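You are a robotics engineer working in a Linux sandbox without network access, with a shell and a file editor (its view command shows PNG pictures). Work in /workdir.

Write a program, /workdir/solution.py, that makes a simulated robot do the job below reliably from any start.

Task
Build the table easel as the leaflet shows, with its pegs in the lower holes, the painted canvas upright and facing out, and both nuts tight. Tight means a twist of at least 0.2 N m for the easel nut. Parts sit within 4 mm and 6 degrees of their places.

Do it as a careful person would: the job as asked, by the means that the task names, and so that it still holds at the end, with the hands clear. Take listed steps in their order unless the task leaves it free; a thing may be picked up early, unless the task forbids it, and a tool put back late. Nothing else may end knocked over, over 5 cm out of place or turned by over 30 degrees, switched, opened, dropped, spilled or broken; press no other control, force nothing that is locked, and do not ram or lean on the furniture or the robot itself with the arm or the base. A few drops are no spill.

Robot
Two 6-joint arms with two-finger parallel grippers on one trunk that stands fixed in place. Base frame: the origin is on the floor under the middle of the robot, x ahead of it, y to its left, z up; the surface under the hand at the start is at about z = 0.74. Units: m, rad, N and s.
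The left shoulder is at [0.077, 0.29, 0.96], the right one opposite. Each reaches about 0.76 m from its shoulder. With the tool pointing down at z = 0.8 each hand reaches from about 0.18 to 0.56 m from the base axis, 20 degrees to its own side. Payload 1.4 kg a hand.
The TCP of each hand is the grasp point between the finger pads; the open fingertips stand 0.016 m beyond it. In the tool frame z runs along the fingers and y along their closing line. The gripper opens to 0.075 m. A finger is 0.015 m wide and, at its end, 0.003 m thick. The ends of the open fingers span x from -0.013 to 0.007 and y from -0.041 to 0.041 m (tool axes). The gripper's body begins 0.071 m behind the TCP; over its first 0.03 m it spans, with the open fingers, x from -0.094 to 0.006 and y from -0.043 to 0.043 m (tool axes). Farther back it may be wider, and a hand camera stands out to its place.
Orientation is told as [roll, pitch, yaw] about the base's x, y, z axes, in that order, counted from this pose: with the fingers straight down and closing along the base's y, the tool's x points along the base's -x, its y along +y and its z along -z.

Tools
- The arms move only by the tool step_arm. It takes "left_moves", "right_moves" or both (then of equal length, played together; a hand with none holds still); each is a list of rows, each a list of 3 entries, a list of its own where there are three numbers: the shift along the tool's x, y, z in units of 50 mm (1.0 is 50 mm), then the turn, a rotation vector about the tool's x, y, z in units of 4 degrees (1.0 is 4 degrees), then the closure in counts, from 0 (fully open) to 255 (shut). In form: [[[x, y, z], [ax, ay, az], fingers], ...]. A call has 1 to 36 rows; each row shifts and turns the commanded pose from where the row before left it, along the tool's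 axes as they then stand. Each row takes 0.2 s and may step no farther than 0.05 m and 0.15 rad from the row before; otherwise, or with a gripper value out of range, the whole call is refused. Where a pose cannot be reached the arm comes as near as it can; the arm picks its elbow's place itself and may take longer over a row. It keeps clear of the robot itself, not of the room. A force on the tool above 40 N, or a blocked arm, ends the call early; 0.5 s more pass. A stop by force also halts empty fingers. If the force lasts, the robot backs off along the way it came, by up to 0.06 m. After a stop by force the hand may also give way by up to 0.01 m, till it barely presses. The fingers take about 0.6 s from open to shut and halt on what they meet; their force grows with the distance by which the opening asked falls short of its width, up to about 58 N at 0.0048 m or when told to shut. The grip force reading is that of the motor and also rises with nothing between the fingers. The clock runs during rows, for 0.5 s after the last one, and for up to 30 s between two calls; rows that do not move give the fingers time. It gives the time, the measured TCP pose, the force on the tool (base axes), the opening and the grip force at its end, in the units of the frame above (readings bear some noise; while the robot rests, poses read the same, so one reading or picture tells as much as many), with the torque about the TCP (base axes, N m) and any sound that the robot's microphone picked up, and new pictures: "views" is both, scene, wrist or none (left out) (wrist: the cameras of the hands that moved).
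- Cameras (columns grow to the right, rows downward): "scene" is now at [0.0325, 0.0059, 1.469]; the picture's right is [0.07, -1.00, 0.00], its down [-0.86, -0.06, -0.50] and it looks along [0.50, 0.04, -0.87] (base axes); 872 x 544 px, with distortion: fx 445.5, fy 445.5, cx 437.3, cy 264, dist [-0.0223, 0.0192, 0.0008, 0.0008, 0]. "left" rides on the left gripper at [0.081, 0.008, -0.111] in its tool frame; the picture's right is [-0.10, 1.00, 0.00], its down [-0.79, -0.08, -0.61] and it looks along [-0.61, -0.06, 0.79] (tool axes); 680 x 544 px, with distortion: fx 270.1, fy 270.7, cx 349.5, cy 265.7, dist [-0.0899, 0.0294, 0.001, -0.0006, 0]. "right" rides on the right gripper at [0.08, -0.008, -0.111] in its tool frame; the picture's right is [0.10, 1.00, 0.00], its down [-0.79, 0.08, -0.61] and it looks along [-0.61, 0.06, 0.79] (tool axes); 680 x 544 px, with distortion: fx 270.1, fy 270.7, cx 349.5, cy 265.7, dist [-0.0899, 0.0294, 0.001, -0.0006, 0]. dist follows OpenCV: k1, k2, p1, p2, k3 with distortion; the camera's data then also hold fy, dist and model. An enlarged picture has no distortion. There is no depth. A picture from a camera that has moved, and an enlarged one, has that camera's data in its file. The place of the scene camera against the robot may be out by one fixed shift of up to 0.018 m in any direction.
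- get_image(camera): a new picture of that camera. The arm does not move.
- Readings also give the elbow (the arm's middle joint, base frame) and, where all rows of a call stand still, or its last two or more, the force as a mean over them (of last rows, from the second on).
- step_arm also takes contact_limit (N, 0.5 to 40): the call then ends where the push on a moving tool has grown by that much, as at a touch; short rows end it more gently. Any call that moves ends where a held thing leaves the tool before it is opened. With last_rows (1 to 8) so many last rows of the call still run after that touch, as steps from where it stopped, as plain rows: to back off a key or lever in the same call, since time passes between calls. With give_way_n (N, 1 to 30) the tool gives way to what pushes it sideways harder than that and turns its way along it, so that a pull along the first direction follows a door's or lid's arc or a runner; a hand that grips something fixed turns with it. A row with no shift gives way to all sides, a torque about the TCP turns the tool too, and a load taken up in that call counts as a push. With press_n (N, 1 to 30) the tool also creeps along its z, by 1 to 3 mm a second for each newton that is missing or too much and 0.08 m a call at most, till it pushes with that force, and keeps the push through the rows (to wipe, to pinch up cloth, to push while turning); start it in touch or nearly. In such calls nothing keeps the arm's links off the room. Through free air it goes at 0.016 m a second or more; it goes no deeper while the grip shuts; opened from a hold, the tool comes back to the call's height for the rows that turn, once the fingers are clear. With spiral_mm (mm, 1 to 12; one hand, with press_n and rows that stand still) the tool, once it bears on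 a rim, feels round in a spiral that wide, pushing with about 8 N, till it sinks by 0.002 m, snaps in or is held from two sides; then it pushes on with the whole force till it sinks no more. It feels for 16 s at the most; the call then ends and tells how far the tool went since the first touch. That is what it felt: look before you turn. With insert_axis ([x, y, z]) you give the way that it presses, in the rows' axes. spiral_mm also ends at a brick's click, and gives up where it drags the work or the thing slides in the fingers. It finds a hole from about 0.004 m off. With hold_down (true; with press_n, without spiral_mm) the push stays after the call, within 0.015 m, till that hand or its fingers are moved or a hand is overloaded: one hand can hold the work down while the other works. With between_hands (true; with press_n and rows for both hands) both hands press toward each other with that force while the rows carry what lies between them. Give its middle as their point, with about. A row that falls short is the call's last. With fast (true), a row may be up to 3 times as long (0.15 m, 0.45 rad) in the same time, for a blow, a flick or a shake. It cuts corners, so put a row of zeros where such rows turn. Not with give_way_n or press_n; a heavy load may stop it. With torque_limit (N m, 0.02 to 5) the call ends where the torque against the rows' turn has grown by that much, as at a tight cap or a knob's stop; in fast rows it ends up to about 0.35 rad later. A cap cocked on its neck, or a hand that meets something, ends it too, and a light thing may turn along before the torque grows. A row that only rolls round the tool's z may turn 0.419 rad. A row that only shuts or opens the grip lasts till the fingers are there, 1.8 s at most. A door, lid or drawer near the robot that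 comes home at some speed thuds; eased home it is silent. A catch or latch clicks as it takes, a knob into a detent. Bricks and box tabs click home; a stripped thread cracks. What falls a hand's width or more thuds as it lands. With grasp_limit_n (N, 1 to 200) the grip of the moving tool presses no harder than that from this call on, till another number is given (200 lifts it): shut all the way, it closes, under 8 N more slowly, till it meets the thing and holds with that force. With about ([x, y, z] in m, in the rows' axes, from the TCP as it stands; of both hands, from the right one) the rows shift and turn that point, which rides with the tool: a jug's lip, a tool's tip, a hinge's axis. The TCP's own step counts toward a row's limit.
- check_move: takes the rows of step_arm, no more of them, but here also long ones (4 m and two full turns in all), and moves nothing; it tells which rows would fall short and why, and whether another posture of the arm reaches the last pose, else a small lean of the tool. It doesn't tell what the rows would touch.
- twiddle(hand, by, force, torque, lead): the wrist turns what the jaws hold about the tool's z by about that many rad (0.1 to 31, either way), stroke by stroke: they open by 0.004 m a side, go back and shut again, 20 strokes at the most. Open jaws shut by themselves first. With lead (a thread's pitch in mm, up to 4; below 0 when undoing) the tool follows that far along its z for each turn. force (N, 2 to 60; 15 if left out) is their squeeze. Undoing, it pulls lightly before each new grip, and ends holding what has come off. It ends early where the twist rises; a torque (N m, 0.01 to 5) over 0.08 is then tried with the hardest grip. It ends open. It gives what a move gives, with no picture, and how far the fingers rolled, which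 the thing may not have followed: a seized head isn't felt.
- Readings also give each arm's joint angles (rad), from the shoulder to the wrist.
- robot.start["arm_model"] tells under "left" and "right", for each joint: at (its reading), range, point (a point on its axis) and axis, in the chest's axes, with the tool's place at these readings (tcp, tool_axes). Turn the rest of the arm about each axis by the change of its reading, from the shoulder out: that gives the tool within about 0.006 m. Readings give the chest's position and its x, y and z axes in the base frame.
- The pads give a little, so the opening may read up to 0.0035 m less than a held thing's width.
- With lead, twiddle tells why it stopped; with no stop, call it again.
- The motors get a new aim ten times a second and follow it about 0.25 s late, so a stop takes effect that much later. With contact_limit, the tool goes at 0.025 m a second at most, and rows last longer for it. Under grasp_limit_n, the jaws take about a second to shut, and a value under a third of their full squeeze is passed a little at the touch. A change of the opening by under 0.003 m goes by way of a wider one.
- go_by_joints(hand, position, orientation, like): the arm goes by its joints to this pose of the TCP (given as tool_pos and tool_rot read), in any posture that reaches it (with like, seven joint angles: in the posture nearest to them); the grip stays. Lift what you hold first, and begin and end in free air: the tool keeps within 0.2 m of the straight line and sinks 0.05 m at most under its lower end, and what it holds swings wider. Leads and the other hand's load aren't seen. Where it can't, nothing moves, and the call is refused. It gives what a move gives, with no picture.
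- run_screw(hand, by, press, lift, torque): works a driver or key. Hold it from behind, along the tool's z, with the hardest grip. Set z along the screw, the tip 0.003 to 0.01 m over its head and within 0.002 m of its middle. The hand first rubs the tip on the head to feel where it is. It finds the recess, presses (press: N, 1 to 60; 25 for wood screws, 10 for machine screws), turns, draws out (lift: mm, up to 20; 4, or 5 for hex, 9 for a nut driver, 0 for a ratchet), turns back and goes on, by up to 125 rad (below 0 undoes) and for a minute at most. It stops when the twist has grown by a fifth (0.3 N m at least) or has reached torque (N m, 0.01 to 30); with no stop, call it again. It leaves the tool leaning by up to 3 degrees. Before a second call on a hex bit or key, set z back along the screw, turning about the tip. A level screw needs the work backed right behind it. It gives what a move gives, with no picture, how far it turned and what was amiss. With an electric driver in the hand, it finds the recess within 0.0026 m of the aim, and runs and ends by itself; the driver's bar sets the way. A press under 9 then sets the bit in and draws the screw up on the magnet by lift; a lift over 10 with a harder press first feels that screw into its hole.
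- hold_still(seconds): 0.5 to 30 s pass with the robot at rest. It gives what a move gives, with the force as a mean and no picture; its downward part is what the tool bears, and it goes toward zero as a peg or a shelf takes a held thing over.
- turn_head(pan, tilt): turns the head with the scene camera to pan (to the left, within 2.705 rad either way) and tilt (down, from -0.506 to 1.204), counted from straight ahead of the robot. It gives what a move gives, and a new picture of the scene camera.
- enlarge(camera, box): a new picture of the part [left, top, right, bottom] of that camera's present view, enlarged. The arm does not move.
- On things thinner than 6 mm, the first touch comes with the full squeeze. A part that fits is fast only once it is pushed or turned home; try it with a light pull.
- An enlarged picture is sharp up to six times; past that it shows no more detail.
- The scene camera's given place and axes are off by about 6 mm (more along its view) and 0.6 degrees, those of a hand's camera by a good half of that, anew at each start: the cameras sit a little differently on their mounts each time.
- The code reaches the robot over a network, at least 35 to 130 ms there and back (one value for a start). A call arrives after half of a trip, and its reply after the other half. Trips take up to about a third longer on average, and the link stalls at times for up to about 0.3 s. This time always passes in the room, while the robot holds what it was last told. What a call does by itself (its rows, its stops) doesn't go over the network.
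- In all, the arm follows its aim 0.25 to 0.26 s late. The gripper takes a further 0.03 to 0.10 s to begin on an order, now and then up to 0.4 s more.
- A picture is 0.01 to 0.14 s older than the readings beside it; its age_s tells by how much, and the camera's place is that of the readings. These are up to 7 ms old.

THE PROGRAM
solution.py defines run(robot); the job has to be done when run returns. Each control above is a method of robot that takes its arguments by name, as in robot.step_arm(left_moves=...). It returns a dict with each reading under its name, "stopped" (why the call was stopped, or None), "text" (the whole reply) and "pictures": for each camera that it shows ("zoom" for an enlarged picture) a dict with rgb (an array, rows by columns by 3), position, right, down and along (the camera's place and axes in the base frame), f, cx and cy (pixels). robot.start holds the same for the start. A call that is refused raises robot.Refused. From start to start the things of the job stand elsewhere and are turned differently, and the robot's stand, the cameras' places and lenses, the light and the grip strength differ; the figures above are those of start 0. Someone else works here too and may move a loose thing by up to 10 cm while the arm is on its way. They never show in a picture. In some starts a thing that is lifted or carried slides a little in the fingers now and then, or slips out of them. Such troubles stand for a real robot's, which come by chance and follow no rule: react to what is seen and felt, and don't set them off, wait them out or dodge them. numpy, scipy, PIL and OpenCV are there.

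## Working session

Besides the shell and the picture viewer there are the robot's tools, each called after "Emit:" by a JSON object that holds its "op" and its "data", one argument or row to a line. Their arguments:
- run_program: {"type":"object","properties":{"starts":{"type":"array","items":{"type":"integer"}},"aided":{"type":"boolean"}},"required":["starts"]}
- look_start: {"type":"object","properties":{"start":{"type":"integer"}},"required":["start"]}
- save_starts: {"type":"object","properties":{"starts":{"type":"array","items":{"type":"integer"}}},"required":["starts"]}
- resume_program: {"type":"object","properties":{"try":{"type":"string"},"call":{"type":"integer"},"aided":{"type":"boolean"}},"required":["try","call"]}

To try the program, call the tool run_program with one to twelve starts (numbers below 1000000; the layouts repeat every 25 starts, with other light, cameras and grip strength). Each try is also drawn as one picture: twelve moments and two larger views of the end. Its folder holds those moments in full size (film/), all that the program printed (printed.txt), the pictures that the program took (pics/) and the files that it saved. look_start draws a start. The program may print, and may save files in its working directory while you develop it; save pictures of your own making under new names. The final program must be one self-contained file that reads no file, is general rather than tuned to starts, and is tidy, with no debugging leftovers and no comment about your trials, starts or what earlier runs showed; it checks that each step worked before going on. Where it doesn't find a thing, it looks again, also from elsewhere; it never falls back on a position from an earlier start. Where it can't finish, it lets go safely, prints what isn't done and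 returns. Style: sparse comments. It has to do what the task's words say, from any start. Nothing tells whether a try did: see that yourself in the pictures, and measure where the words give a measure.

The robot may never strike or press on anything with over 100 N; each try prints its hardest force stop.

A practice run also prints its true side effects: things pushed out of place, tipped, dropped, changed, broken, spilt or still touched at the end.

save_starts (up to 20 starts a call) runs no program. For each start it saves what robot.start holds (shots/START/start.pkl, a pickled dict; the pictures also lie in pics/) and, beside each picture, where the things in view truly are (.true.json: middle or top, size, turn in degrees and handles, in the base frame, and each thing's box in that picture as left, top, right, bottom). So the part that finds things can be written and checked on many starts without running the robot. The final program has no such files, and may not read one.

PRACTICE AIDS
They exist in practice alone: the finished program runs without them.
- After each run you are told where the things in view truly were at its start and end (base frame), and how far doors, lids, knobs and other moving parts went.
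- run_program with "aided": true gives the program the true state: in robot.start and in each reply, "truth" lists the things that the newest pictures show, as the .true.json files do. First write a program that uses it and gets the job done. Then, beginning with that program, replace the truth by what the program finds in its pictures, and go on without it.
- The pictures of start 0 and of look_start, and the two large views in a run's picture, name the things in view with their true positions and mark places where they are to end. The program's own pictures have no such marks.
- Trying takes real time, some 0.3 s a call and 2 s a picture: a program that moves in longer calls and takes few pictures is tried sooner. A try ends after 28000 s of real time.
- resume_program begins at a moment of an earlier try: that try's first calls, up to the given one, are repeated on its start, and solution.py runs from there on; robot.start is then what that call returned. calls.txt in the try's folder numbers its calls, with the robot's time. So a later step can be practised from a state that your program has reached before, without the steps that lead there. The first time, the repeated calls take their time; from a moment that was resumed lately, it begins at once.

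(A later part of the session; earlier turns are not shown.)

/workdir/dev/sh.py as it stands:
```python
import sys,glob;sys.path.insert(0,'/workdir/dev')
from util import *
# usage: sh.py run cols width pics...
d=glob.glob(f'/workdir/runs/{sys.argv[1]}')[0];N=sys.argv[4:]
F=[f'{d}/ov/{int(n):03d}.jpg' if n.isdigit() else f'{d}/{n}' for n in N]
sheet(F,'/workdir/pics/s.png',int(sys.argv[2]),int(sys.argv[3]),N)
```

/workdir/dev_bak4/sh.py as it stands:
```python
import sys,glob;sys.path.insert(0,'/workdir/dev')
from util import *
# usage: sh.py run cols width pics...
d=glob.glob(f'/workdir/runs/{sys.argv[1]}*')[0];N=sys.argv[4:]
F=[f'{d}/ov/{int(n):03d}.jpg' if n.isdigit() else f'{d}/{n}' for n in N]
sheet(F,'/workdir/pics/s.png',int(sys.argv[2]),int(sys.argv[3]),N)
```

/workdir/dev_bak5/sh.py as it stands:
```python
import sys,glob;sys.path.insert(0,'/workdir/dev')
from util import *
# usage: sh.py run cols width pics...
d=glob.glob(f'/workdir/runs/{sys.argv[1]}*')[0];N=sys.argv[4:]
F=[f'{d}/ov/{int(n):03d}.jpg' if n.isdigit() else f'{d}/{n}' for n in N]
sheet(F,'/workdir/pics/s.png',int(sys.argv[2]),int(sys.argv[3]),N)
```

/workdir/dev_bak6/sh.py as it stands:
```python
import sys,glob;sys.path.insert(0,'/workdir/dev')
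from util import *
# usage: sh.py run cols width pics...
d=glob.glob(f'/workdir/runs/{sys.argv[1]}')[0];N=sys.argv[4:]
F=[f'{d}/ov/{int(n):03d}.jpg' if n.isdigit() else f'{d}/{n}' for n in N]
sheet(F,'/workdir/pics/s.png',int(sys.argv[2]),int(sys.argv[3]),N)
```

View /workdir/pics/s.png

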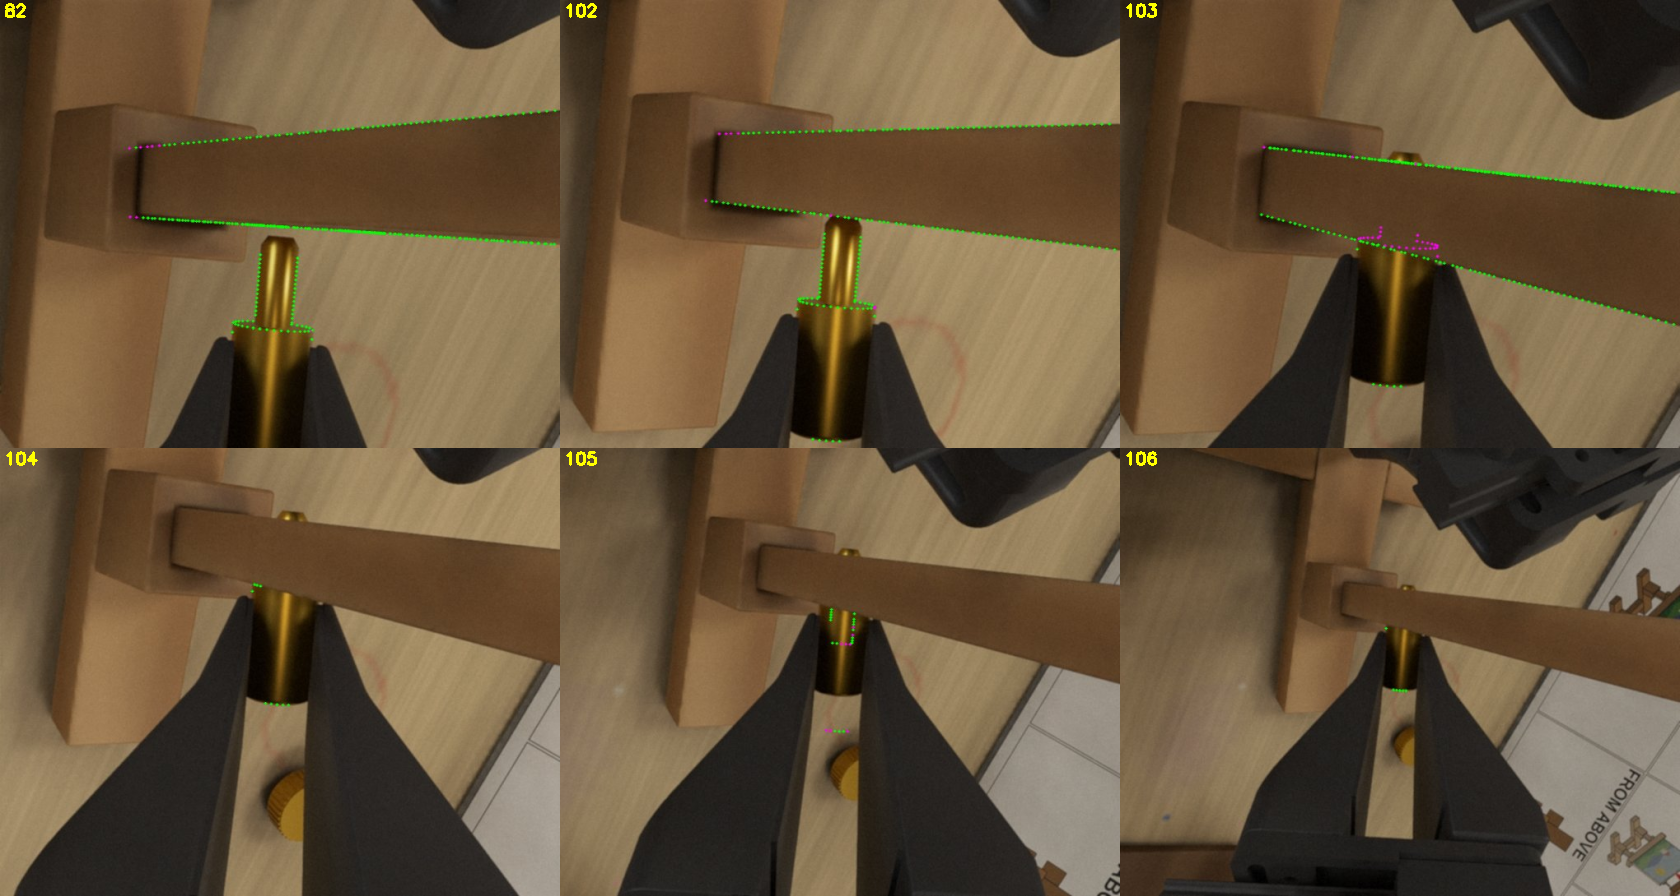

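```bash
cd /workdir/runs; awk '$1>=515 && $1<=560' 037_start14/all.txt | cut -c1-120 | head -70; echo; awk '$1>=742 && $1<=800' 037_start21/all.txt | cut -c1-120 | head -70
```

```text
518 929s   pic 132 canvas OK n112 q1.00 c5.7 [5.7 -1.2 5.2|-0.2 -2.2 -0.2]
518 929s feel 0.5 [1.7 0.4 -0.7|-0.3 2.2 0.1]
521 941s MARK holds canvas 09:09:38 cpu 93 rss 226
525 956s   pic 133 canvas OK n112 q1.00 c1.4 [0.2 0.2 1.4|0.0 -0.2 0.2]
525 956s feel 0.5 [0.2 0.1 -0.7|0.1 0.2 -0.1]
526 956s   pic 134 upright board OK n163 q0.97 c1.2 [-0.6 1.8 0.3|0.1 0.3 -0.0]
526 956s   pic 134 canvas board OK n182 q0.92 c9.5 [-5.1 -0.0 1.1|0.3 -0.0 -0.9]
526 956s   pic 134 upright OK n42 q0.97 c0.3 [-0.4 -0.6 -0.2|-0.2 0.4 0.2]
526 956s   pic 134 upright OK n43 q0.88 c4.1 [-0.3 -0.7 -0.2|-1.0 -0.7 0.5]
526 956s   pic 134 ledge OK n27 q0.93 c0.9 [0.6 0.3 0.2|0.0 -0.0 -0.1]
526 956s   pic 134 rail OK n63 q0.98 c1.6 [0.6 0.3 -0.0|0.2 -0.1 0.0]
526 956s   pic 134 foot OK n50 q0.97 c0.5 [0.3 -0.1 -0.1|-0.0 -0.0 -0.0]
526 956s   pic 134 foot OK n27 q1.00 c0.4 [-0.1 -0.1 0.1|-0.0 -0.0 0.1]
526 956s   pic 134 nut OK n35 q0.99 c0.7 [2.8 -0.7 -3.1|0.1 0.0 0.0]
526 956s   pic 134 nut OK n34 q0.88 c0.9 [4.3 0.3 -5.4|-0.4 0.3 0.1]
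526 956s   pic 134 canvas OK n105 q0.98 c0.7 [-0.4 0.1 0.3|0.0 0.2 0.1]
526 956s vantage 40.85 0.8672 26
530 972s   pic 135 upright board OK n80 q0.64 c1.1 [1.1 -0.4 -0.9|-0.3 -0.2 -0.2]
530 972s   pic 135 upright OK n20 q0.80 c0.3 [0.0 -0.1 -0.2|0.0 -0.0 -0.4]
530 972s   pic 135 upright OK n35 q0.90 c0.7 [0.3 0.0 0.0|0.0 -0.0 0.7]
530 972s   pic 135 canvas BAD n106 q0.59 c4.9 [-2.7 1.2 -0.9|0.1 1.4 0.0]
530 972s   pic 135 ledge OK n158 q0.87 c4.2 [0.0 -0.2 0.2|1.1 -0.2 0.1]
530 972s   pic 135 rail OK n35 q0.87 c1.0 [0.0 0.3 -0.5|-0.3 0.0 -0.1]
530 972s   pic 135 foot OK n55 q0.88 c2.1 [-0.6 0.6 -0.5|0.0 -0.1 0.1]
530 972s   pic 135 head OK n29 q0.84 c0.2 [-0.2 -0.0 -0.2|-0.0 0.0 0.0]
530 972s   pic 135 peg OK n19 q0.95 c1.8 [0.5 -0.2 -0.6|0.2 -0.0 -0.6]
530 972s MARK over canvas 09:10:26 cpu 97 rss 226
532 973s   pic 136 canvas BAD n199 q1.00 c55.1 [-2.9 1.8 -6.6|0.1 1.5 0.4]
532 973s   pic 136 ledge OK n312 q0.88 c3.9 [-0.2 0.4 0.2|0.8 -0.1 0.1]
532 973s seen [1.0 -7.3 16.0|-0.8 -0.2 -0.3] 1 1
533 973s   pic 137 canvas OK n112 q1.00 c0.7 [-0.3 0.3 -0.0|0.1 0.1 0.1]
533 973s feel 0.5 [0.0 0.0 -0.2|0.1 -0.1 -0.0]
534 973s   pic 138 canvas BAD n199 q1.00 c46.6 [-2.5 1.6 -6.6|0.1 1.4 0.3]
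534 973s   pic 138 ledge OK n316 q0.91 c1.3 [-0.1 0.2 0.1|0.4 -0.1 0.1]
534 973s TROUBLE the canvas and its place are not both to be seen
534 973s MARK trouble 09:10:34 cpu 98 rss 226
537 978s shove 24 -0.5 0 [2.2 -0.8 27.3|-0.4 -0.6 0.1] [ 0.6  0.8 -2.1]
541 990s   pic 139 rail+foot.. OK n63 q0.85 c0.2 [-0.6 0.5 0.9|0.1 -0.0 0.1]
541 990s relocate True [0.431  0.1078 0.7399] 0.4419
541 990s MARK recovered 09:10:57 cpu 99 rss 226
543 993s   pic 140 canvas OK n112 q1.00 c0.5 [-0.3 0.1 0.1|0.0 0.1 0.1]
543 993s feel 0.5 [0.1 0.0 -0.2|0.0 -0.1 -0.1]
544 993s   pic 141 upright board OK n198 q0.94 c0.8 [0.2 1.5 -0.8|0.1 0.2 -0.1]
544 993s   pic 141 canvas board OK n189 q0.93 c8.1 [-4.2 -0.5 1.3|0.2 -0.1 -0.9]
544 993s   pic 141 upright OK n32 q0.95 c0.3 [0.0 -0.6 -0.1|-0.2 0.6 0.0]
544 993s   pic 141 upright OK n42 q0.90 c0.1 [0.1 0.1 -0.2|0.2 -0.2 -0.1]
544 993s   pic 141 ledge OK n26 q0.95 c0.5 [-0.5 -0.4 0.1|-0.0 0.0 -0.1]
544 993s   pic 141 rail OK n68 q0.97 c0.9 [0.4 0.0 0.0|0.2 -0.0 0.1]
544 993s   pic 141 foot OK n50 q0.98 c0.4 [0.1 0.0 0.3|-0.0 -0.1 0.0]
544 993s   pic 141 foot OK n28 q0.99 c0.6 [-0.1 -0.2 0.0|-0.0 -0.0 0.1]
544 993s   pic 141 nut OK n36 q0.96 c0.5 [2.3 -1.2 -2.9|0.0 0.0 -0.0]
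544 993s   pic 141 nut OK n35 q0.91 c0.8 [3.8 0.2 -4.8|-0.5 0.4 -0.0]
544 993s   pic 141 canvas OK n105 q0.97 c0.4 [-0.2 0.1 0.1|0.0 0.1 0.1]
544 993s vantage 40.85 0.8592 25
548 1008s   pic 142 upright board BAD n85 q0.58 c0.4 [0.2 0.1 -1.1|0.1 -0.1 0.1]
548 1008s   pic 142 upright OK n24 q0.73 c1.4 [0.1 -0.3 -0.5|0.2 -0.5 -0.6]
548 1008s   pic 142 upright OK n35 q0.72 c1.5 [0.5 0.1 0.1|0.0 -0.0 0.7]
548 1008s   pic 142 canvas BAD n106 q0.60 c4.5 [-3.0 1.0 -1.7|0.0 1.3 0.1]
548 1008s   pic 142 ledge OK n158 q0.87 c1.0 [0.0 0.0 0.3|0.3 -0.1 0.0]
548 1008s   pic 142 rail OK n35 q0.92 c1.0 [-0.1 0.4 -0.5|-0.3 0.0 -0.1]
548 1008s   pic 142 foot OK n58 q0.93 c1.1 [-0.4 0.6 -0.5|0.0 -0.0 0.1]
548 1008s   pic 142 head OK n28 q0.87 c0.3 [0.1 0.8 -0.2|0.0 0.0 -0.0]
548 1008s   pic 142 peg OK n18 q0.99 c0.1 [-0.0 0.3 -0.2|-0.1 -0.0 0.1]
548 1008s MARK over canvas 09:11:22 cpu 101 rss 226
550 1009s   pic 143 ledge OK n123 q0.98 c0.7 [-0.5 -0.2 0.4|0.0 -0.0 0.0]
551 1009s   pic 144 canvas BAD n195 q1.00 c66.5 [-2.7 1.2 -6.7|-0.0 1.2 0.5]
551 1009s   pic 144 ledge OK n317 q0.86 c0.8 [-0.0 0.2 -0.1|0.2 -0.1 0.1]
551 1009s seen [0.5 -6.7 15.1|-0.6 -0.1 -0.1] 1 1
552 1009s   pic 145 canvas OK n111 q1.00 c0.3 [-0.4 0.2 -0.4|0.0 0.2 0.1]
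552 1009s feel 0.5 [-0.1 -0.0 0.0|0.0 -0.2 -0.0]

745 1118s   pic 203 head OK n160 q0.94 c0.1 [0.0 0.0 -0.0|-0.1 -0.0 -0.0]
745 1118s feel 0.5 [-0.0 0.0 0.0|0.0 -0.0 -0.0]
746 1118s   pic 204 upright board OK n282 q0.93 c0.4 [-1.1 -0.6 -0.1|-0.0 0.0 0.1]
746 1118s   pic 204 canvas board BAD n141 q0.35 c6.3 [-2.3 -0.7 -4.6|-0.3 0.1 0.3]
746 1118s   pic 204 upright OK n29 q0.99 c4.1 [-1.2 2.5 0.5|0.0 0.0 -1.5]
746 1118s   pic 204 canvas OK n23 q0.99 c0.7 [0.4 0.3 -0.6|-0.0 -0.0 -0.1]
746 1118s   pic 204 rail OK n24 q0.96 c2.8 [-0.1 1.1 -0.0|-0.0 -0.0 0.7]
746 1118s   pic 204 foot OK n50 q0.99 c2.7 [0.3 0.0 0.1|0.1 -0.0 -0.3]
746 1118s   pic 204 head OK n129 q0.96 c0.1 [-0.0 -0.0 -0.1|-0.0 0.0 0.0]
746 1118s vantage 74.19 6.727 22
750 1130s   pic 205 head OK n109 q1.00 c2.9 [-0.7 0.2 -0.5|0.5 0.1 -0.1]
750 1130s MARK over head 09:16:51 cpu 105 rss 278
752 1132s   pic 206 head OK n236 q0.91 c1.0 [0.1 0.1 0.0|-0.2 -0.0 0.0]
753 1132s   pic 207 head OK n221 q0.95 c5.6 [0.1 -0.4 0.4|0.8 -0.1 -0.2]
753 1132s   pic 207 upright OK n34 q0.91 c1.5 [0.4 0.2 -0.3|0.2 0.6 0.5]
753 1132s   pic 207 upright OK n58 q0.89 c2.2 [0.4 0.0 -0.4|-0.1 0.2 -0.0]
753 1132s seen [-2.1 1.5 22.9|-0.3 0.2 0.2] 3 0
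757 1135s   pic 208 head OK n237 q0.91 c0.6 [0.1 0.0 -0.1|-0.2 -0.0 0.1]
758 1135s   pic 209 head OK n226 q0.94 c2.7 [-0.3 -0.3 0.3|0.5 -0.0 -0.1]
758 1135s   pic 209 upright OK n32 q0.92 c0.3 [0.3 0.1 -0.2|-0.1 0.2 0.2]
758 1135s   pic 209 upright OK n59 q0.86 c1.0 [0.2 0.1 -0.2|-0.1 0.1 0.1]
758 1135s seen [-0.2 -0.1 22.0|0.2 0.2 0.0] 3 0
760 1137s settle [-0.2 -0.2 22.8|0.1 0.1 0.0]
761 1139s peck [-0.9 0.4 15.3|0.1 0.1 -0.1]
763 1140s   pic 210 head OK n214 q0.89 c1.0 [0.1 -0.0 -0.1|-0.3 -0.0 0.0]
764 1140s   pic 211 head OK n162 q0.94 c2.9 [0.4 -0.2 0.6|0.2 -0.1 -0.0]
764 1140s   pic 211 upright OK n21 q0.88 c0.6 [-0.4 -0.2 0.3|-0.1 0.2 0.1]
764 1140s seen [0.9 0.5 23.3|-0.0 0.1 -0.0] 2 0
764 1140s TROUBLE the head and its place are not both to be seen
764 1140s MARK trouble 09:17:13 cpu 106 rss 278
767 1144s shove 40 -0.5 0 [-0.0 1.3 38.9|0.3 -0.0 0.0] [-1.8  1.7 -3.5]
771 1155s   pic 212 rail+foot.. OK n501 q0.93 c1.1 [0.1 -0.3 0.8|-0.3 -0.1 0.5]
771 1155s relocate True [0.4313 0.0203 0.74  ] 0.2723
771 1155s MARK recovered 09:17:35 cpu 107 rss 278
774 1158s   pic 213 head OK n161 q0.93 c0.0 [0.1 -0.0 -0.1|-0.0 0.0 -0.0]
774 1158s feel 0.5 [-0.0 -0.0 0.1|0.0 0.0 0.0]
775 1158s   pic 214 upright board OK n281 q0.93 c0.2 [0.2 -0.2 -0.6|-0.1 -0.0 -0.1]
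775 1158s   pic 214 canvas board BAD n145 q0.30 c2.8 [1.5 1.7 3.0|0.1 -0.0 -0.0]
775 1158s   pic 214 upright OK n30 q1.00 c2.4 [-0.8 1.2 0.7|-0.0 0.1 -2.3]
775 1158s   pic 214 canvas OK n20 q1.00 c0.7 [-0.3 0.6 0.1|-0.0 0.1 -0.3]
775 1158s   pic 214 ledge BAD n6 q1.00 c2.0 [-0.2 -1.0 -0.3|-0.0 0.1 -0.4]
775 1158s   pic 214 rail OK n26 q0.99 c0.4 [0.1 -0.4 0.0|-0.0 0.0 -0.1]
775 1158s   pic 214 foot OK n49 q1.00 c3.0 [-1.1 0.0 0.5|0.0 -0.1 -0.1]
775 1158s   pic 214 head OK n129 q0.96 c0.3 [0.0 -0.0 -0.1|-0.0 0.1 0.0]
775 1158s vantage 74.19 6.849 22
779 1170s   pic 215 upright OK n23 q1.00 c0.9 [-0.2 -0.1 -0.6|-0.6 0.9 0.0]
779 1170s   pic 215 canvas OK n60 q0.95 c4.3 [0.1 1.1 -1.2|0.2 0.0 0.3]
779 1170s   pic 215 head OK n105 q0.99 c2.3 [0.3 -0.3 0.5|0.3 -0.1 -0.0]
779 1170s MARK over head 09:18:00 cpu 108 rss 278
781 1172s   pic 216 head OK n237 q0.92 c0.4 [0.1 0.0 -0.0|-0.2 -0.0 -0.0]
782 1172s   pic 217 head OK n230 q0.91 c6.0 [-0.6 -0.5 0.7|0.5 0.0 -0.3]
782 1172s   pic 217 upright OK n35 q0.98 c1.2 [-0.4 -0.3 -0.0|-0.6 1.0 -0.2]
782 1172s   pic 217 upright OK n62 q0.85 c1.7 [0.2 -0.1 -0.2|-0.2 0.0 0.4]
782 1172s seen [-2.4 -1.1 22.0|0.4 0.2 -0.5] 3 0
785 1174s   pic 218 head OK n238 q0.90 c0.3 [0.1 0.0 -0.1|-0.1 -0.0 0.0]
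786 1174s   pic 219 head OK n233 q0.87 c2.3 [-0.3 -0.5 0.0|0.4 0.0 -0.1]
786 1174s   pic 219 upright OK n37 q0.99 c0.7 [-0.2 -0.2 -0.0|-0.3 0.5 -0.3]
786 1174s   pic 219 upright OK n64 q0.86 c1.2 [0.3 -0.1 -0.2|-0.2 0.0 0.2]
786 1174s seen [-0.7 -0.2 22.9|0.1 -0.0 -0.3] 3 0
789 1178s settle [0.3 0.2 24.0|-0.0 -0.1 0.0]
790 1179s peck [0.7 -2.0 20.2|-0.6 -0.6 -0.2]
791 1183s shove 15.2 1.2 0.7 [2.1 -1.6 20.1|-0.6 -0.5 -0.1] [-1.   0.7  0.9]
792 1184s settle [0.2 -0.1 23.3|-0.0 -0.1 -0.1]
793 1185s peck [1.3 -0.8 20.4|-0.5 -0.6 -0.1]
794 1189s shove 15.2 1.2 0.7 [0.8 -0.3 19.5|-0.4 -0.4 -0.1] [-2.2  3.3 -0.1]
```

```bash
cd /workdir/runs; awk '$1>=776 && $1<=1106' 037_start21/log.txt | grep -v "settle\|MARK\|relocate" | cut -c1-90 | sed 's/^[0-9]* //' | awk '{printf "%s ; ", $0; if(NR%2==0)print ""}' | head -80; cd ..; python dev/sh.py 037_start21 3 560 208 209 211 219 222 224
```

```text
1172s seen [-2.4 -1.1 22.0|0.4 0.2 -0.5] 3 0 ; 1174s seen [-0.7 -0.2 22.9|0.1 -0.0 -0.3] 3 0 ; 
1179s peck [0.7 -2.0 20.2|-0.6 -0.6 -0.2] ; 1183s shove 15.2 1.2 0.7 [2.1 -1.6 20.1|-0.6 -0.5 -0.1] [-1.   0.7  0.9] ; 
1185s peck [1.3 -0.8 20.4|-0.5 -0.6 -0.1] ; 1189s shove 15.2 1.2 0.7 [0.8 -0.3 19.5|-0.4 -0.4 -0.1] [-2.2  3.3 -0.1] ; 
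1197s peck [3.3 -0.1 20.1|-0.5 -0.8 0.1] ; 1200s shove 15.2 1.2 0.7 [2.9 -0.5 19.7|-0.3 -0.5 -0.0] [-3.4  1.3 -0.9] ; 
1201s seen [-2.1 2.7 24.5|0.0 -0.1 0.4] 3 0 ; 1204s seen [-0.7 0.2 23.0|0.2 0.2 0.0] 3 0 ; 
1210s peck [0.9 -1.5 20.3|-0.7 -0.6 -0.2] ; 1213s shove 15.2 1.2 0.7 [1.1 -1.4 20.4|-0.6 -0.6 -0.1] [-1.4  1.4  0.1] ; 
1222s peck [2.0 -3.2 19.8|-0.6 -0.8 -0.1] ; 1226s shove 15.2 1.2 0.7 [0.8 -1.2 19.8|-0.4 -0.6 -0.3] [-3.4  1.1  0.2] ; 
1233s peck [1.6 -1.6 20.1|-0.4 -0.2 -0.0] ; 1236s shove 15.2 1.2 0.7 [3.1 -1.4 19.3|-0.6 -0.7 0.0] [-2.4  1.7  0.3] ; 
1238s seen [-0.6 1.5 20.4|0.2 -0.0 0.1] 3 0 ; 1241s seen [-0.8 0.2 26.6|0.0 -0.0 -0.1] 3 0 ; 
1248s peck [-0.6 0.2 20.4|-0.3 -0.2 -0.1] ; 1251s shove 15.2 1.2 0.7 [1.1 -2.5 19.9|-0.9 -0.5 -0.2] [-2.5  1.9  0.9] ; 
1258s peck [-0.6 0.2 20.1|-0.3 -0.4 0.0] ; 1261s shove 15.2 1.2 0.7 [0.9 -2.6 19.8|-0.5 -0.4 -0.1] [-3.2  2.3 -0.5] ; 
1270s peck [1.9 -0.5 20.3|-0.3 -0.2 -0.1] ; 1274s shove 15.2 1.2 0.7 [1.7 -0.5 19.9|-0.5 -0.5 -0.1] [-2.7  1.8 -1.1] ; 
1275s seen [-1.7 0.5 22.6|0.2 -0.0 0.1] 3 0 ; 1278s seen [-0.3 1.3 24.2|0.2 0.1 0.1] 3 0 ; 
1280s seen [0.1 0.7 23.7|0.1 -0.0 0.1] 3 0 ; 1283s peck [-1.0 -1.5 20.2|-0.4 -0.6 -0.1] ; 
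1287s shove 15.2 1.2 0.7 [1.5 -1.6 20.1|-0.6 -0.4 -0.1] [-2.   1.7 -0.3] ; 1293s peck [-0.2 -0.6 20.3|-0.5 -0.4 -0.2] ; 
1297s shove 15.2 1.2 0.7 [2.0 -2.0 19.9|-0.5 -0.5 -0.2] [-2.5  2.1 -0.2] ; 1300s peck [0.2 -1.2 20.2|-0.4 -0.3 -0.1] ; 
1304s shove 15.2 1.2 0.7 [1.5 -2.1 19.6|-0.6 -0.6 -0.3] [-2.7  2.5 -0.1] ; 1304s TROUBLE the head does not go in ; 
1307s shove 40 -0.5 0 [2.6 -2.4 42.0|-0.2 -0.4 -0.2] [-2.2  1.7 -1.5] ; 1331s feel 0.5 [0.1 -0.0 0.2|-0.0 -0.6 -0.0] ; 
1334s down [-0.3 0.2 0.5|0.0 0.0 0.0] ; 1338s fetch head left 0.5984 25 [-0.0126 -0.008   0.0193] [ 0.6428  0.     -0.766 ] ; 
1343s take head [-0.7 -0.6 0.4|0.1 -0.0 -0.2] ; 1345s width 0.043 0.044 ; 
1347s feel 0.5 [-0.5 -0.0 0.6|-0.1 -0.1 -0.3] ; 1357s feel 0.5 [-0.0 0.0 0.0|0.1 0.1 0.1] ; 
1357s vantage 60.59 7.519 21 ; 1368s seen [-0.2 0.4 23.4|-0.3 -0.1 -1.8] 2 1 ; 
1372s seen [-0.7 0.3 22.8|0.1 0.2 -0.1] 2 1 ; 1372s TROUBLE the head and its place are not both to be seen ; 
1377s shove 40 -0.5 0 [2.2 -2.7 42.8|-0.4 -0.5 -0.1] [-1.6  1.8 -2.6] ; 1389s feel 0.5 [-0.0 0.0 0.0|0.0 -0.0 0.0] ; 
1389s vantage 60.59 6.797 20 ; 1402s seen [1.1 -1.6 25.0|0.1 -0.3 0.5] 2 0 ; 
1402s TROUBLE the head and its place are not both to be seen ; 1405s shove 40 -0.5 0 [2.2 -0.0 40.0|0.1 -0.4 0.1] [-1.8  0.7 -1.6] ; 
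1433s feel 0.5 [-0.1 0.0 0.2|0.0 -0.0 0.0] ; 1436s down [-0.3 0.5 -0.1|0.1 0.1 0.0] ; 
1440s fetch head left 0.623 22 [-0.0356 -0.008   0.0204] [ 0.5    0.    -0.866] ; 1446s take head [-0.4 -0.1 -0.0|-0.0 -0.1 0.0] ; 
1448s width 0.043 0.044 ; 1450s feel 0.5 [-0.3 0.0 -0.0|-0.2 -0.0 0.0] ; 
1463s feel 0.5 [0.0 0.0 -0.0|0.1 0.0 -0.0] ; 1463s vantage 60.6 7.064 22 ; 
1476s seen [-0.6 0.1 23.9|0.1 0.1 0.0] 2 0 ; 1476s TROUBLE the head and its place are not both to be seen ; 
1480s shove 40 -0.5 0 [1.1 -0.4 42.5|-0.2 -0.4 -0.1] [-2.6  1.1 -1.9] ; 1492s feel 0.5 [0.0 -0.0 0.0|0.0 0.1 0.0] ; 
1492s vantage 60.61 7.149 22 ; 1504s seen [-1.2 1.1 24.0|-0.1 0.1 -0.0] 2 1 ; 
1506s seen [-0.0 0.4 23.3|0.3 0.1 -0.0] 2 1 ; 1506s TROUBLE the head and its place are not both to be seen ; 
1510s shove 40 -0.5 0 [1.3 0.4 40.0|-0.1 -0.3 0.1] [-1.9  1.1 -2.2] ; 1534s feel 0.5 [0.0 -0.0 0.1|-0.0 0.1 0.0] ; 
1537s down [0.8 1.5 0.2|0.2 0.1 0.2] ; 1540s fetch head left 0.6631 22 [ 0.0144 -0.008   0.0204] [ 0.5    0.    -0.866] ; 
1547s take head [0.2 -0.4 -0.5|-0.0 -0.1 0.0] ; 1549s width 0.043 0.044 ; 
1551s feel 0.5 [0.4 0.0 -0.2|-0.3 0.1 0.2] ; 1563s feel 0.5 [0.0 -0.0 -0.0|-0.0 -0.1 0.0] ; 
1563s vantage 74.18 5.691 25 ; 1579s seen [1.0 -0.6 23.9|-0.2 -0.1 0.1] 3 0 ; 
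1581s seen [0.6 0.2 22.6|-0.1 0.0 0.1] 3 0 ; 1586s peck [1.3 -2.7 20.4|-0.9 -0.6 -0.1] ; 
1590s shove 15.2 1.2 0.7 [-0.4 0.8 12.7|0.5 0.5 0.2] [-2.4  1.8 -1.6] ; 1591s seen [-2.7 -0.7 21.2|0.0 0.6 -0.2] 2 1 ; 
1591s feel 0.5 [-0.5 -0.0 -0.3|0.0 2.4 0.0] ; 1595s seen [-1.9 0.7 22.7|0.1 0.2 -0.2] 3 0 ; 
1596s seen [-0.6 -0.1 21.5|0.2 0.2 -0.1] 3 0 ; 1603s peck [1.1 -1.6 21.5|-0.7 -0.5 -0.0] ; 
1607s shove 15.2 1.2 0.7 [1.2 -1.6 21.3|-0.7 -0.5 0.3] [-1.2  0.3  1.7] ; 1614s peck [2.6 -4.0 21.0|-0.9 -0.9 -0.1] ; 
1617s shove 15.2 1.2 0.7 [-3.1 2.8 7.1|0.3 1.5 -0.0] [-2.9  2.7 -1. ] ; 1619s shove 0 1 0 [0.2 -0.0 0.9|-0.1 0.0 -0.2] [-2.2  2.2 -1.4] ; 
1620s shove 0 0 0 [0.3 0.3 0.7|-0.0 0.0 -0.1] [-1.   0.8 -0.3] ; 1624s placed [-1.1 0.8 0.1|0.7 0.1 -0.1] ; 
1624s aside nut right 4.232 0 [ 0.4   -0.24   0.746] 0 ; 
```

View /workdir/pics/s.png

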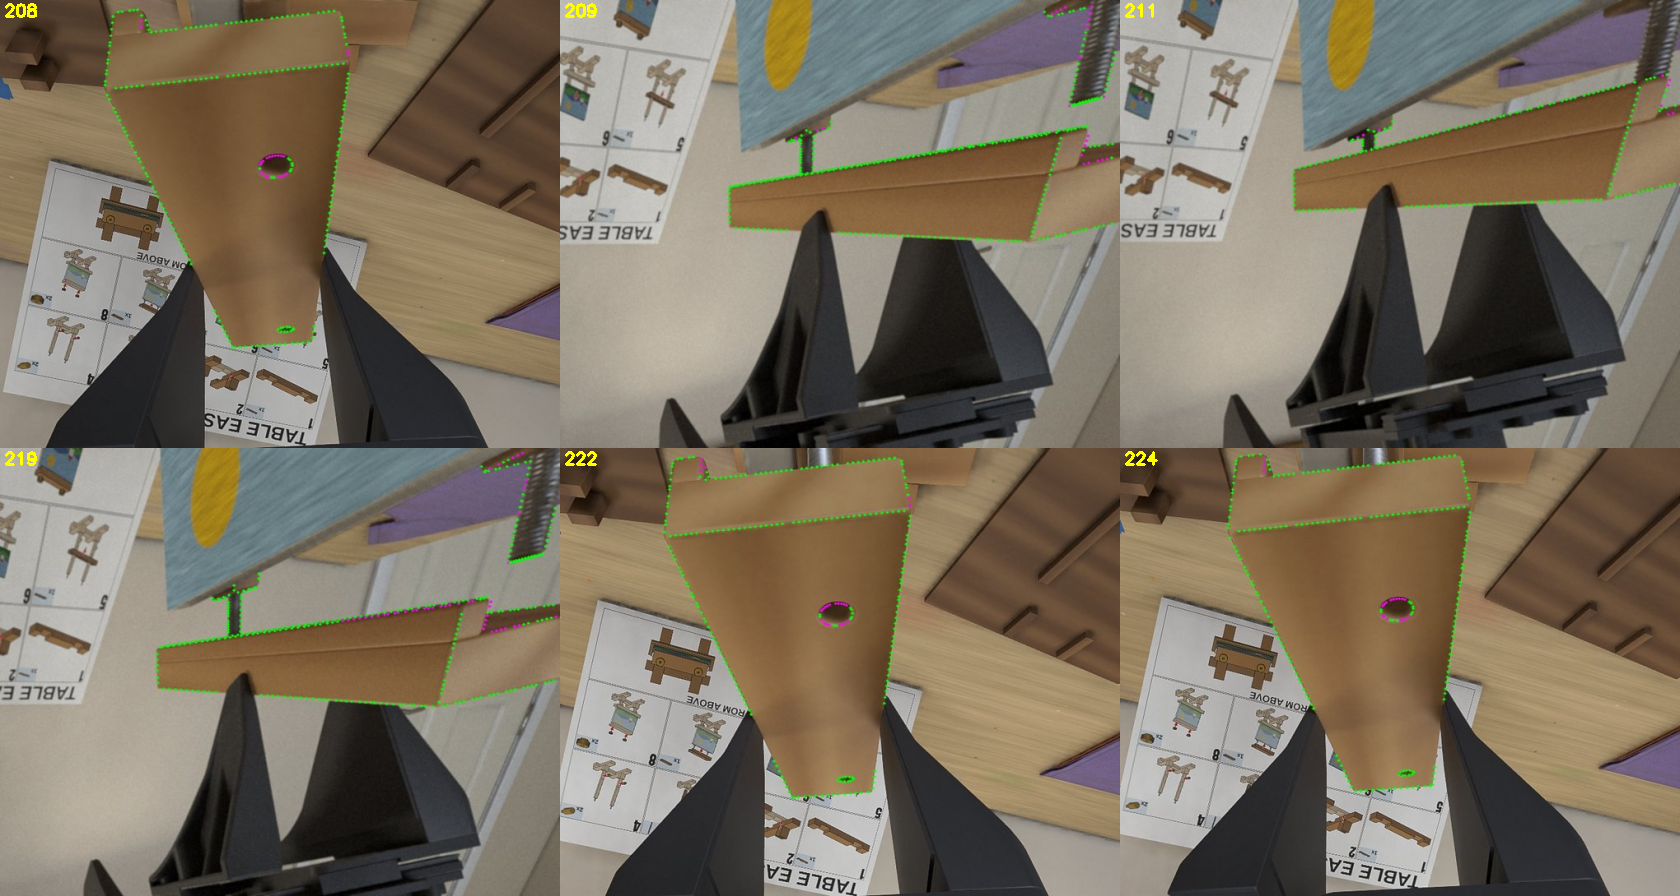

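```bash
cd /workdir/runs; for k in foot upright ledge head; do echo -n "$k: "; for d in 03[67]_start*; do awk -v k=$k '/ vantage /{v=$5} $0~"MARK over "k{p=1;n=0;next} $0~"MARK done "k||/TROUBLE/{if(p)printf "%s%s(%.1f) ",n,($3=="MARK"?"":"F"),v;p=0} p&&/ peck /{n++}' $d/log.txt; done; echo; done; awk '$1>=1085 && $1<=1200' 037_start13/log.txt | grep -v "settle" | cut -c1-120 | head -60
```

```text
foot: 1(0.7) 1(0.7) 1(0.7) 1(0.7) 1(0.6) 1(0.7) 2(0.6) 1(0.6) 1(0.8) 1(0.7) 1(0.7) 1(0.8) 4(0.8) 1(0.8) 1(0.7) 1(0.8) 1(0.7) 1(0.7) 1(0.7) 1(0.9) 1(0.6) 1(0.8) 1(0.8) 1(0.6) 1(0.6) 1(0.8) 1(0.8) 2(0.8) 1(0.9) 1(0.6) 1(0.7) 1(0.8) 1(0.6) 1(0.8) 1(0.8) 1(0.9) 1(0.6) 
upright: 1(0.7) 1(0.7) 1(0.7) 1(0.6) 1(1.0) 1(0.7) 1(0.7) 1(0.7) 1(0.7) 1(0.7) 1(0.7) 1(0.9) 1(0.8) 1(0.7) 1(0.7) 1(0.7) 1(0.7) 1(0.7) 1(0.7) 1(0.6) 1(0.8) 1(0.7) 1(0.9) 1(0.6) 1(0.7) 1(0.6) 1(0.7) 1(0.6) 1(0.7) 1(0.7) 1(0.7) 1(0.8) 1(0.8) 1(0.7) 
ledge: 2(3.4) 2(1.7) 2(2.0) 2(1.6) 2(2.2) 2(2.1) 2(1.9) 2(1.9) 2(2.7) 0F(3.1) 2(2.2) 2(1.9) 2(1.7) 2(2.0) 2(2.0) 2(3.4) 
head: 2(3.3) 2(6.4) 2(3.5) 2(6.8) 2(6.9) 2(7.0) 1F(6.7) 12F(6.8) 0F(7.5) 0F(6.8) 0F(7.1) 0F(7.1) 3(5.7) 2(3.5) 
1088 1743s seen [0.4 -0.2 11.8|-0.2 0.0 0.0] 2 0
1094 1750s shove 6.1 1.5 0 [0.2 -1.5 7.2|-0.4 -0.0 -0.1] [0.6 0.7 4.3]
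1099 1757s height [-55.8896   0.6158  21.2408] [-0.96    0.2347  8.3451] 3 0
1099 1757s pulled [-1.0 0.2 8.4|-0.5 0.1 171.0] [-1.   0.8 -2.3]
1105 1766s seen [0.2 0.2 11.0|-0.1 -0.0 0.3] 2 0
1108 1770s shove 6.1 1.5 0 [-0.7 -0.5 7.1|-0.3 0.1 0.0] [-0.8  0.   2.9]
1113 1777s height [-55.0648  -0.1453  21.0846] [-0.1829 -0.5588  8.1936] 3 0
1113 1777s pulled [-0.2 -0.6 8.2|0.1 0.1 170.9] [-1.4  0.6 -2.2]
1114 1779s MARK started 09:34:01 cpu 151 rss 277
1117 1787s SOUND ['heard: thud']
1120 1788s relocate True [0.4289 0.1491 0.74  ] 0.5153
1121 1788s height [-55.002    0.0936  20.1389] [-0.1511 -0.2598  7.2746] 1 1
1130 1795s relocate True [0.4287 0.1489 0.74  ] 0.5157
1131 1795s height [-54.8999   0.1014  20.1033] [-0.1045 -0.2507  7.2414] 1 1
1141 1803s relocate True [0.4286 0.1489 0.74  ] 0.5163
1142 1803s height [-54.8071   0.1168  20.0865] [-0.0651 -0.2447  7.2233] 1 1
1145 1808s TROUBLE the fingers missed the nut
1145 1808s MARK trouble 09:34:46 cpu 153 rss 277
1152 1823s relocate True [0.4287 0.149  0.74  ] 0.5194
1152 1823s MARK recovered 09:35:03 cpu 154 rss 277
1157 1829s relocate True [0.429  0.1491 0.74  ] 0.519
1159 1829s height [-54.6861   0.0821  20.1258] [-0.0151 -0.2383  7.2498] 2 1
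1166 1838s relocate True [0.4292 0.1491 0.74  ] 0.5182
1167 1838s height [-54.7109   0.1174  20.083 ] [-0.0206 -0.2391  7.2171] 1 1
1177 1846s relocate True [0.4293 0.1492 0.74  ] 0.518
1178 1846s height [-54.6994   0.1276  20.0438] [-0.0151 -0.2389  7.1867] 1 1
1186 1853s relocate True [0.4294 0.1492 0.74  ] 0.518
1187 1853s height [-54.6921   0.1303  20.0131] [-0.0106 -0.2388  7.1629] 1 1
1191 1857s TROUBLE the fingers missed the nut
1191 1857s MARK trouble 09:35:53 cpu 158 rss 277
1195 1860s relocate True [0.4292 0.1492 0.74  ] 0.519
1195 1860s MARK recovered 09:35:58 cpu 158 rss 277
1200 1866s relocate True [0.4292 0.1491 0.74  ] 0.5189
```

```bash
cd /workdir/runs; for d in 03[3-7]_start*; do awk -v d=$d '/MARK over nut/{p=1;printf "\n%s:",d;next} /MARK started|TROUBLE/{if(p)printf " %s",($3=="MARK"?"OK":"FAIL");p=0} p&&/ shove 6.1/{gsub(/[][|]/," ");printf " (%s,%s,%s",$7,$8,$9} p&&/ height /{gsub(/[][|]/," ");printf " h%.1f",$6-13.8} p&&/ pulled /{gsub(/[][|]/," ");printf " z%s a%d F%s)",$6,$9,$12}' $d/log.txt; done 2>/dev/null| cut -c1-420; echo; awk '$1>=990 && $1<=1729' 037_start20/log.txt | grep "stroke\|height\|MARK\|fetch\|aside" | awk '{if($3=="stroke")printf "s%.2f ",$4; else if($3=="height"){gsub(/[][]/," ");printf "h%.1f ",$6-13.8}else print "\n"$0}' | cut -c1-900
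```

```text
036_start1: (-0.8,-0.5,6.2 h5.5 z7.0 a-41 F-3.5) OK
036_start5: (-0.6,1.4,6.8 h6.7 z7.4 a-140 F-3.4) OK
036_start5: (0.0,0.4,6.3 h5.6 z7.0 a-110 F-3.) OK
037_start13: (0.9,-1.1,6.4 h8.5 z10.3 a-140 F-1.9) (0.1,0.6,7.9 h5.3 z7.6 a-139 F-1.3) OK
037_start13: (0.7,-0.6,6.7 h8.1 z9.9 a170 F-1.4) (0.6,-0.2,7.2 h11.2 z12.5 a171 F-1.9) (-0.5,0.6,7.0 h8.2 z9.3 a171 F-2.4) (-0.3,-0.9,6.9 h8.8 z9.8 a170 F-2.6) (0.7,-0.6,7.2 h8.6 z9.6 a170 F-1.) (0.2,-1.5,7.2 h7.4 z8.4 a171 F-2.3) (-0.7,-0.5,7.1 h7.3 z8.2 a170 F-2.2) OK
037_start15: (-0.4,0.2,6.4 h7.7 z7.6 a-130 F-2.3) FAIL
037_start15: (-0.2,0.5,5.5 h5.3 z6.6 a-130 F-4.6) OK
037_start15: (0.3,-0.4,6.1 h12.3 z13.9 a170 F-2.2) (0.8,-1.4,7.3 h5.6 z7.3 a171 F-4.1) OK
037_start18: (-0.0,0.6,6.5 h9.8 z10.5 a-80 F-0.5) (-1.6,-0.3,7.3 h5.8 z6.6 a-82 F-3.1) OK
037_start18: (-0.7,-0.1,6.1 h5.5 z7.2 a-101 F-4.3) OK
037_start20: (0.2,-0.0,6.6 h6.4 z7.1 a-131 F-3.5) OK
037_start20: (-0.2,0.6,6.2 h5.8 z7.0 a-20 F-3.3) OK
037_start21: FAIL
037_start21: FAIL
037_start21: (-0.2,0.2,6.5 h5.3 z7.3 a-120 F-2.6) OK
037_start22: (0.0,0.6,6.1 h5.4 z7.4 a-131 F-3.4) OK

h4.5 s-0.37 h4.4 s-0.36 h4.3 s-0.36 h4.3 s-0.37 h4.3 s-0.37 h4.3 s-0.37 h4.2 s-0.36 h4.2 s-0.37 h4.2 s-0.37 h4.2 s-0.37 h4.2 s-0.37 h4.1 s-0.36 h4.1 s-0.37 h4.0 s-0.37 h4.0 s-0.37 h4.0 s-0.37 h3.9 s-0.37 h3.8 s-0.36 h3.8 s-0.36 h3.8 s-0.37 h3.8 s-0.37 h3.7 s-0.37 h3.7 s-0.37 h3.6 s-0.37 h3.7 s-0.37 h3.8 s-0.37 h3.5 s-0.37 h3.4 s-0.37 h3.4 s-0.36 h3.2 s-0.37 h3.3 s-0.37 h3.2 s-0.37 h3.2 s-0.37 h3.1 s-0.37 h3.0 s-0.37 h3.0 s-0.37 h2.9 s-0.37 h2.9 s-0.37 h2.8 s-0.37 h2.7 s-0.36 h2.7 s-0.37 h2.6 s-0.36 h2.7 s-0.36 h2.8 s-0.37 h2.6 s-0.37 h2.4 s-0.37 h2.4 s-0.37 h2.4 s-0.37 h2.4 s-0.37 h2.5 s-0.37 h2.5 s-0.37 h2.4 s-0.37 h2.3 s-0.36 h2.2 s-0.37 h2.2 s-0.37 h2.0 s-0.37 h1.8 s-0.37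 h1.9 s-0.37 h1.8 s-0.37 h1.8 s-0.36 h1.8 s-0.37 h1.9 s-0.37 h1.8 s-0.37 h1.8 s-0.37 h1.6 s-0.37 h1.6 s-0.36 h1.6 s-0.37 h1.5 s-0.37 h1.5 s-0.37 h1.5 s-0.37 h1.7 s-0.37 h1.6 s-0.37 h1.5 s-0.37 h1.6 s-0.37 h1.5 s-0.37 
1687 2291s MARK seated 09:46:37 cpu 185 rss 328
h-0.2 
1729 2340s MARK done nut 09:48:09 cpu 186 rss 328
```

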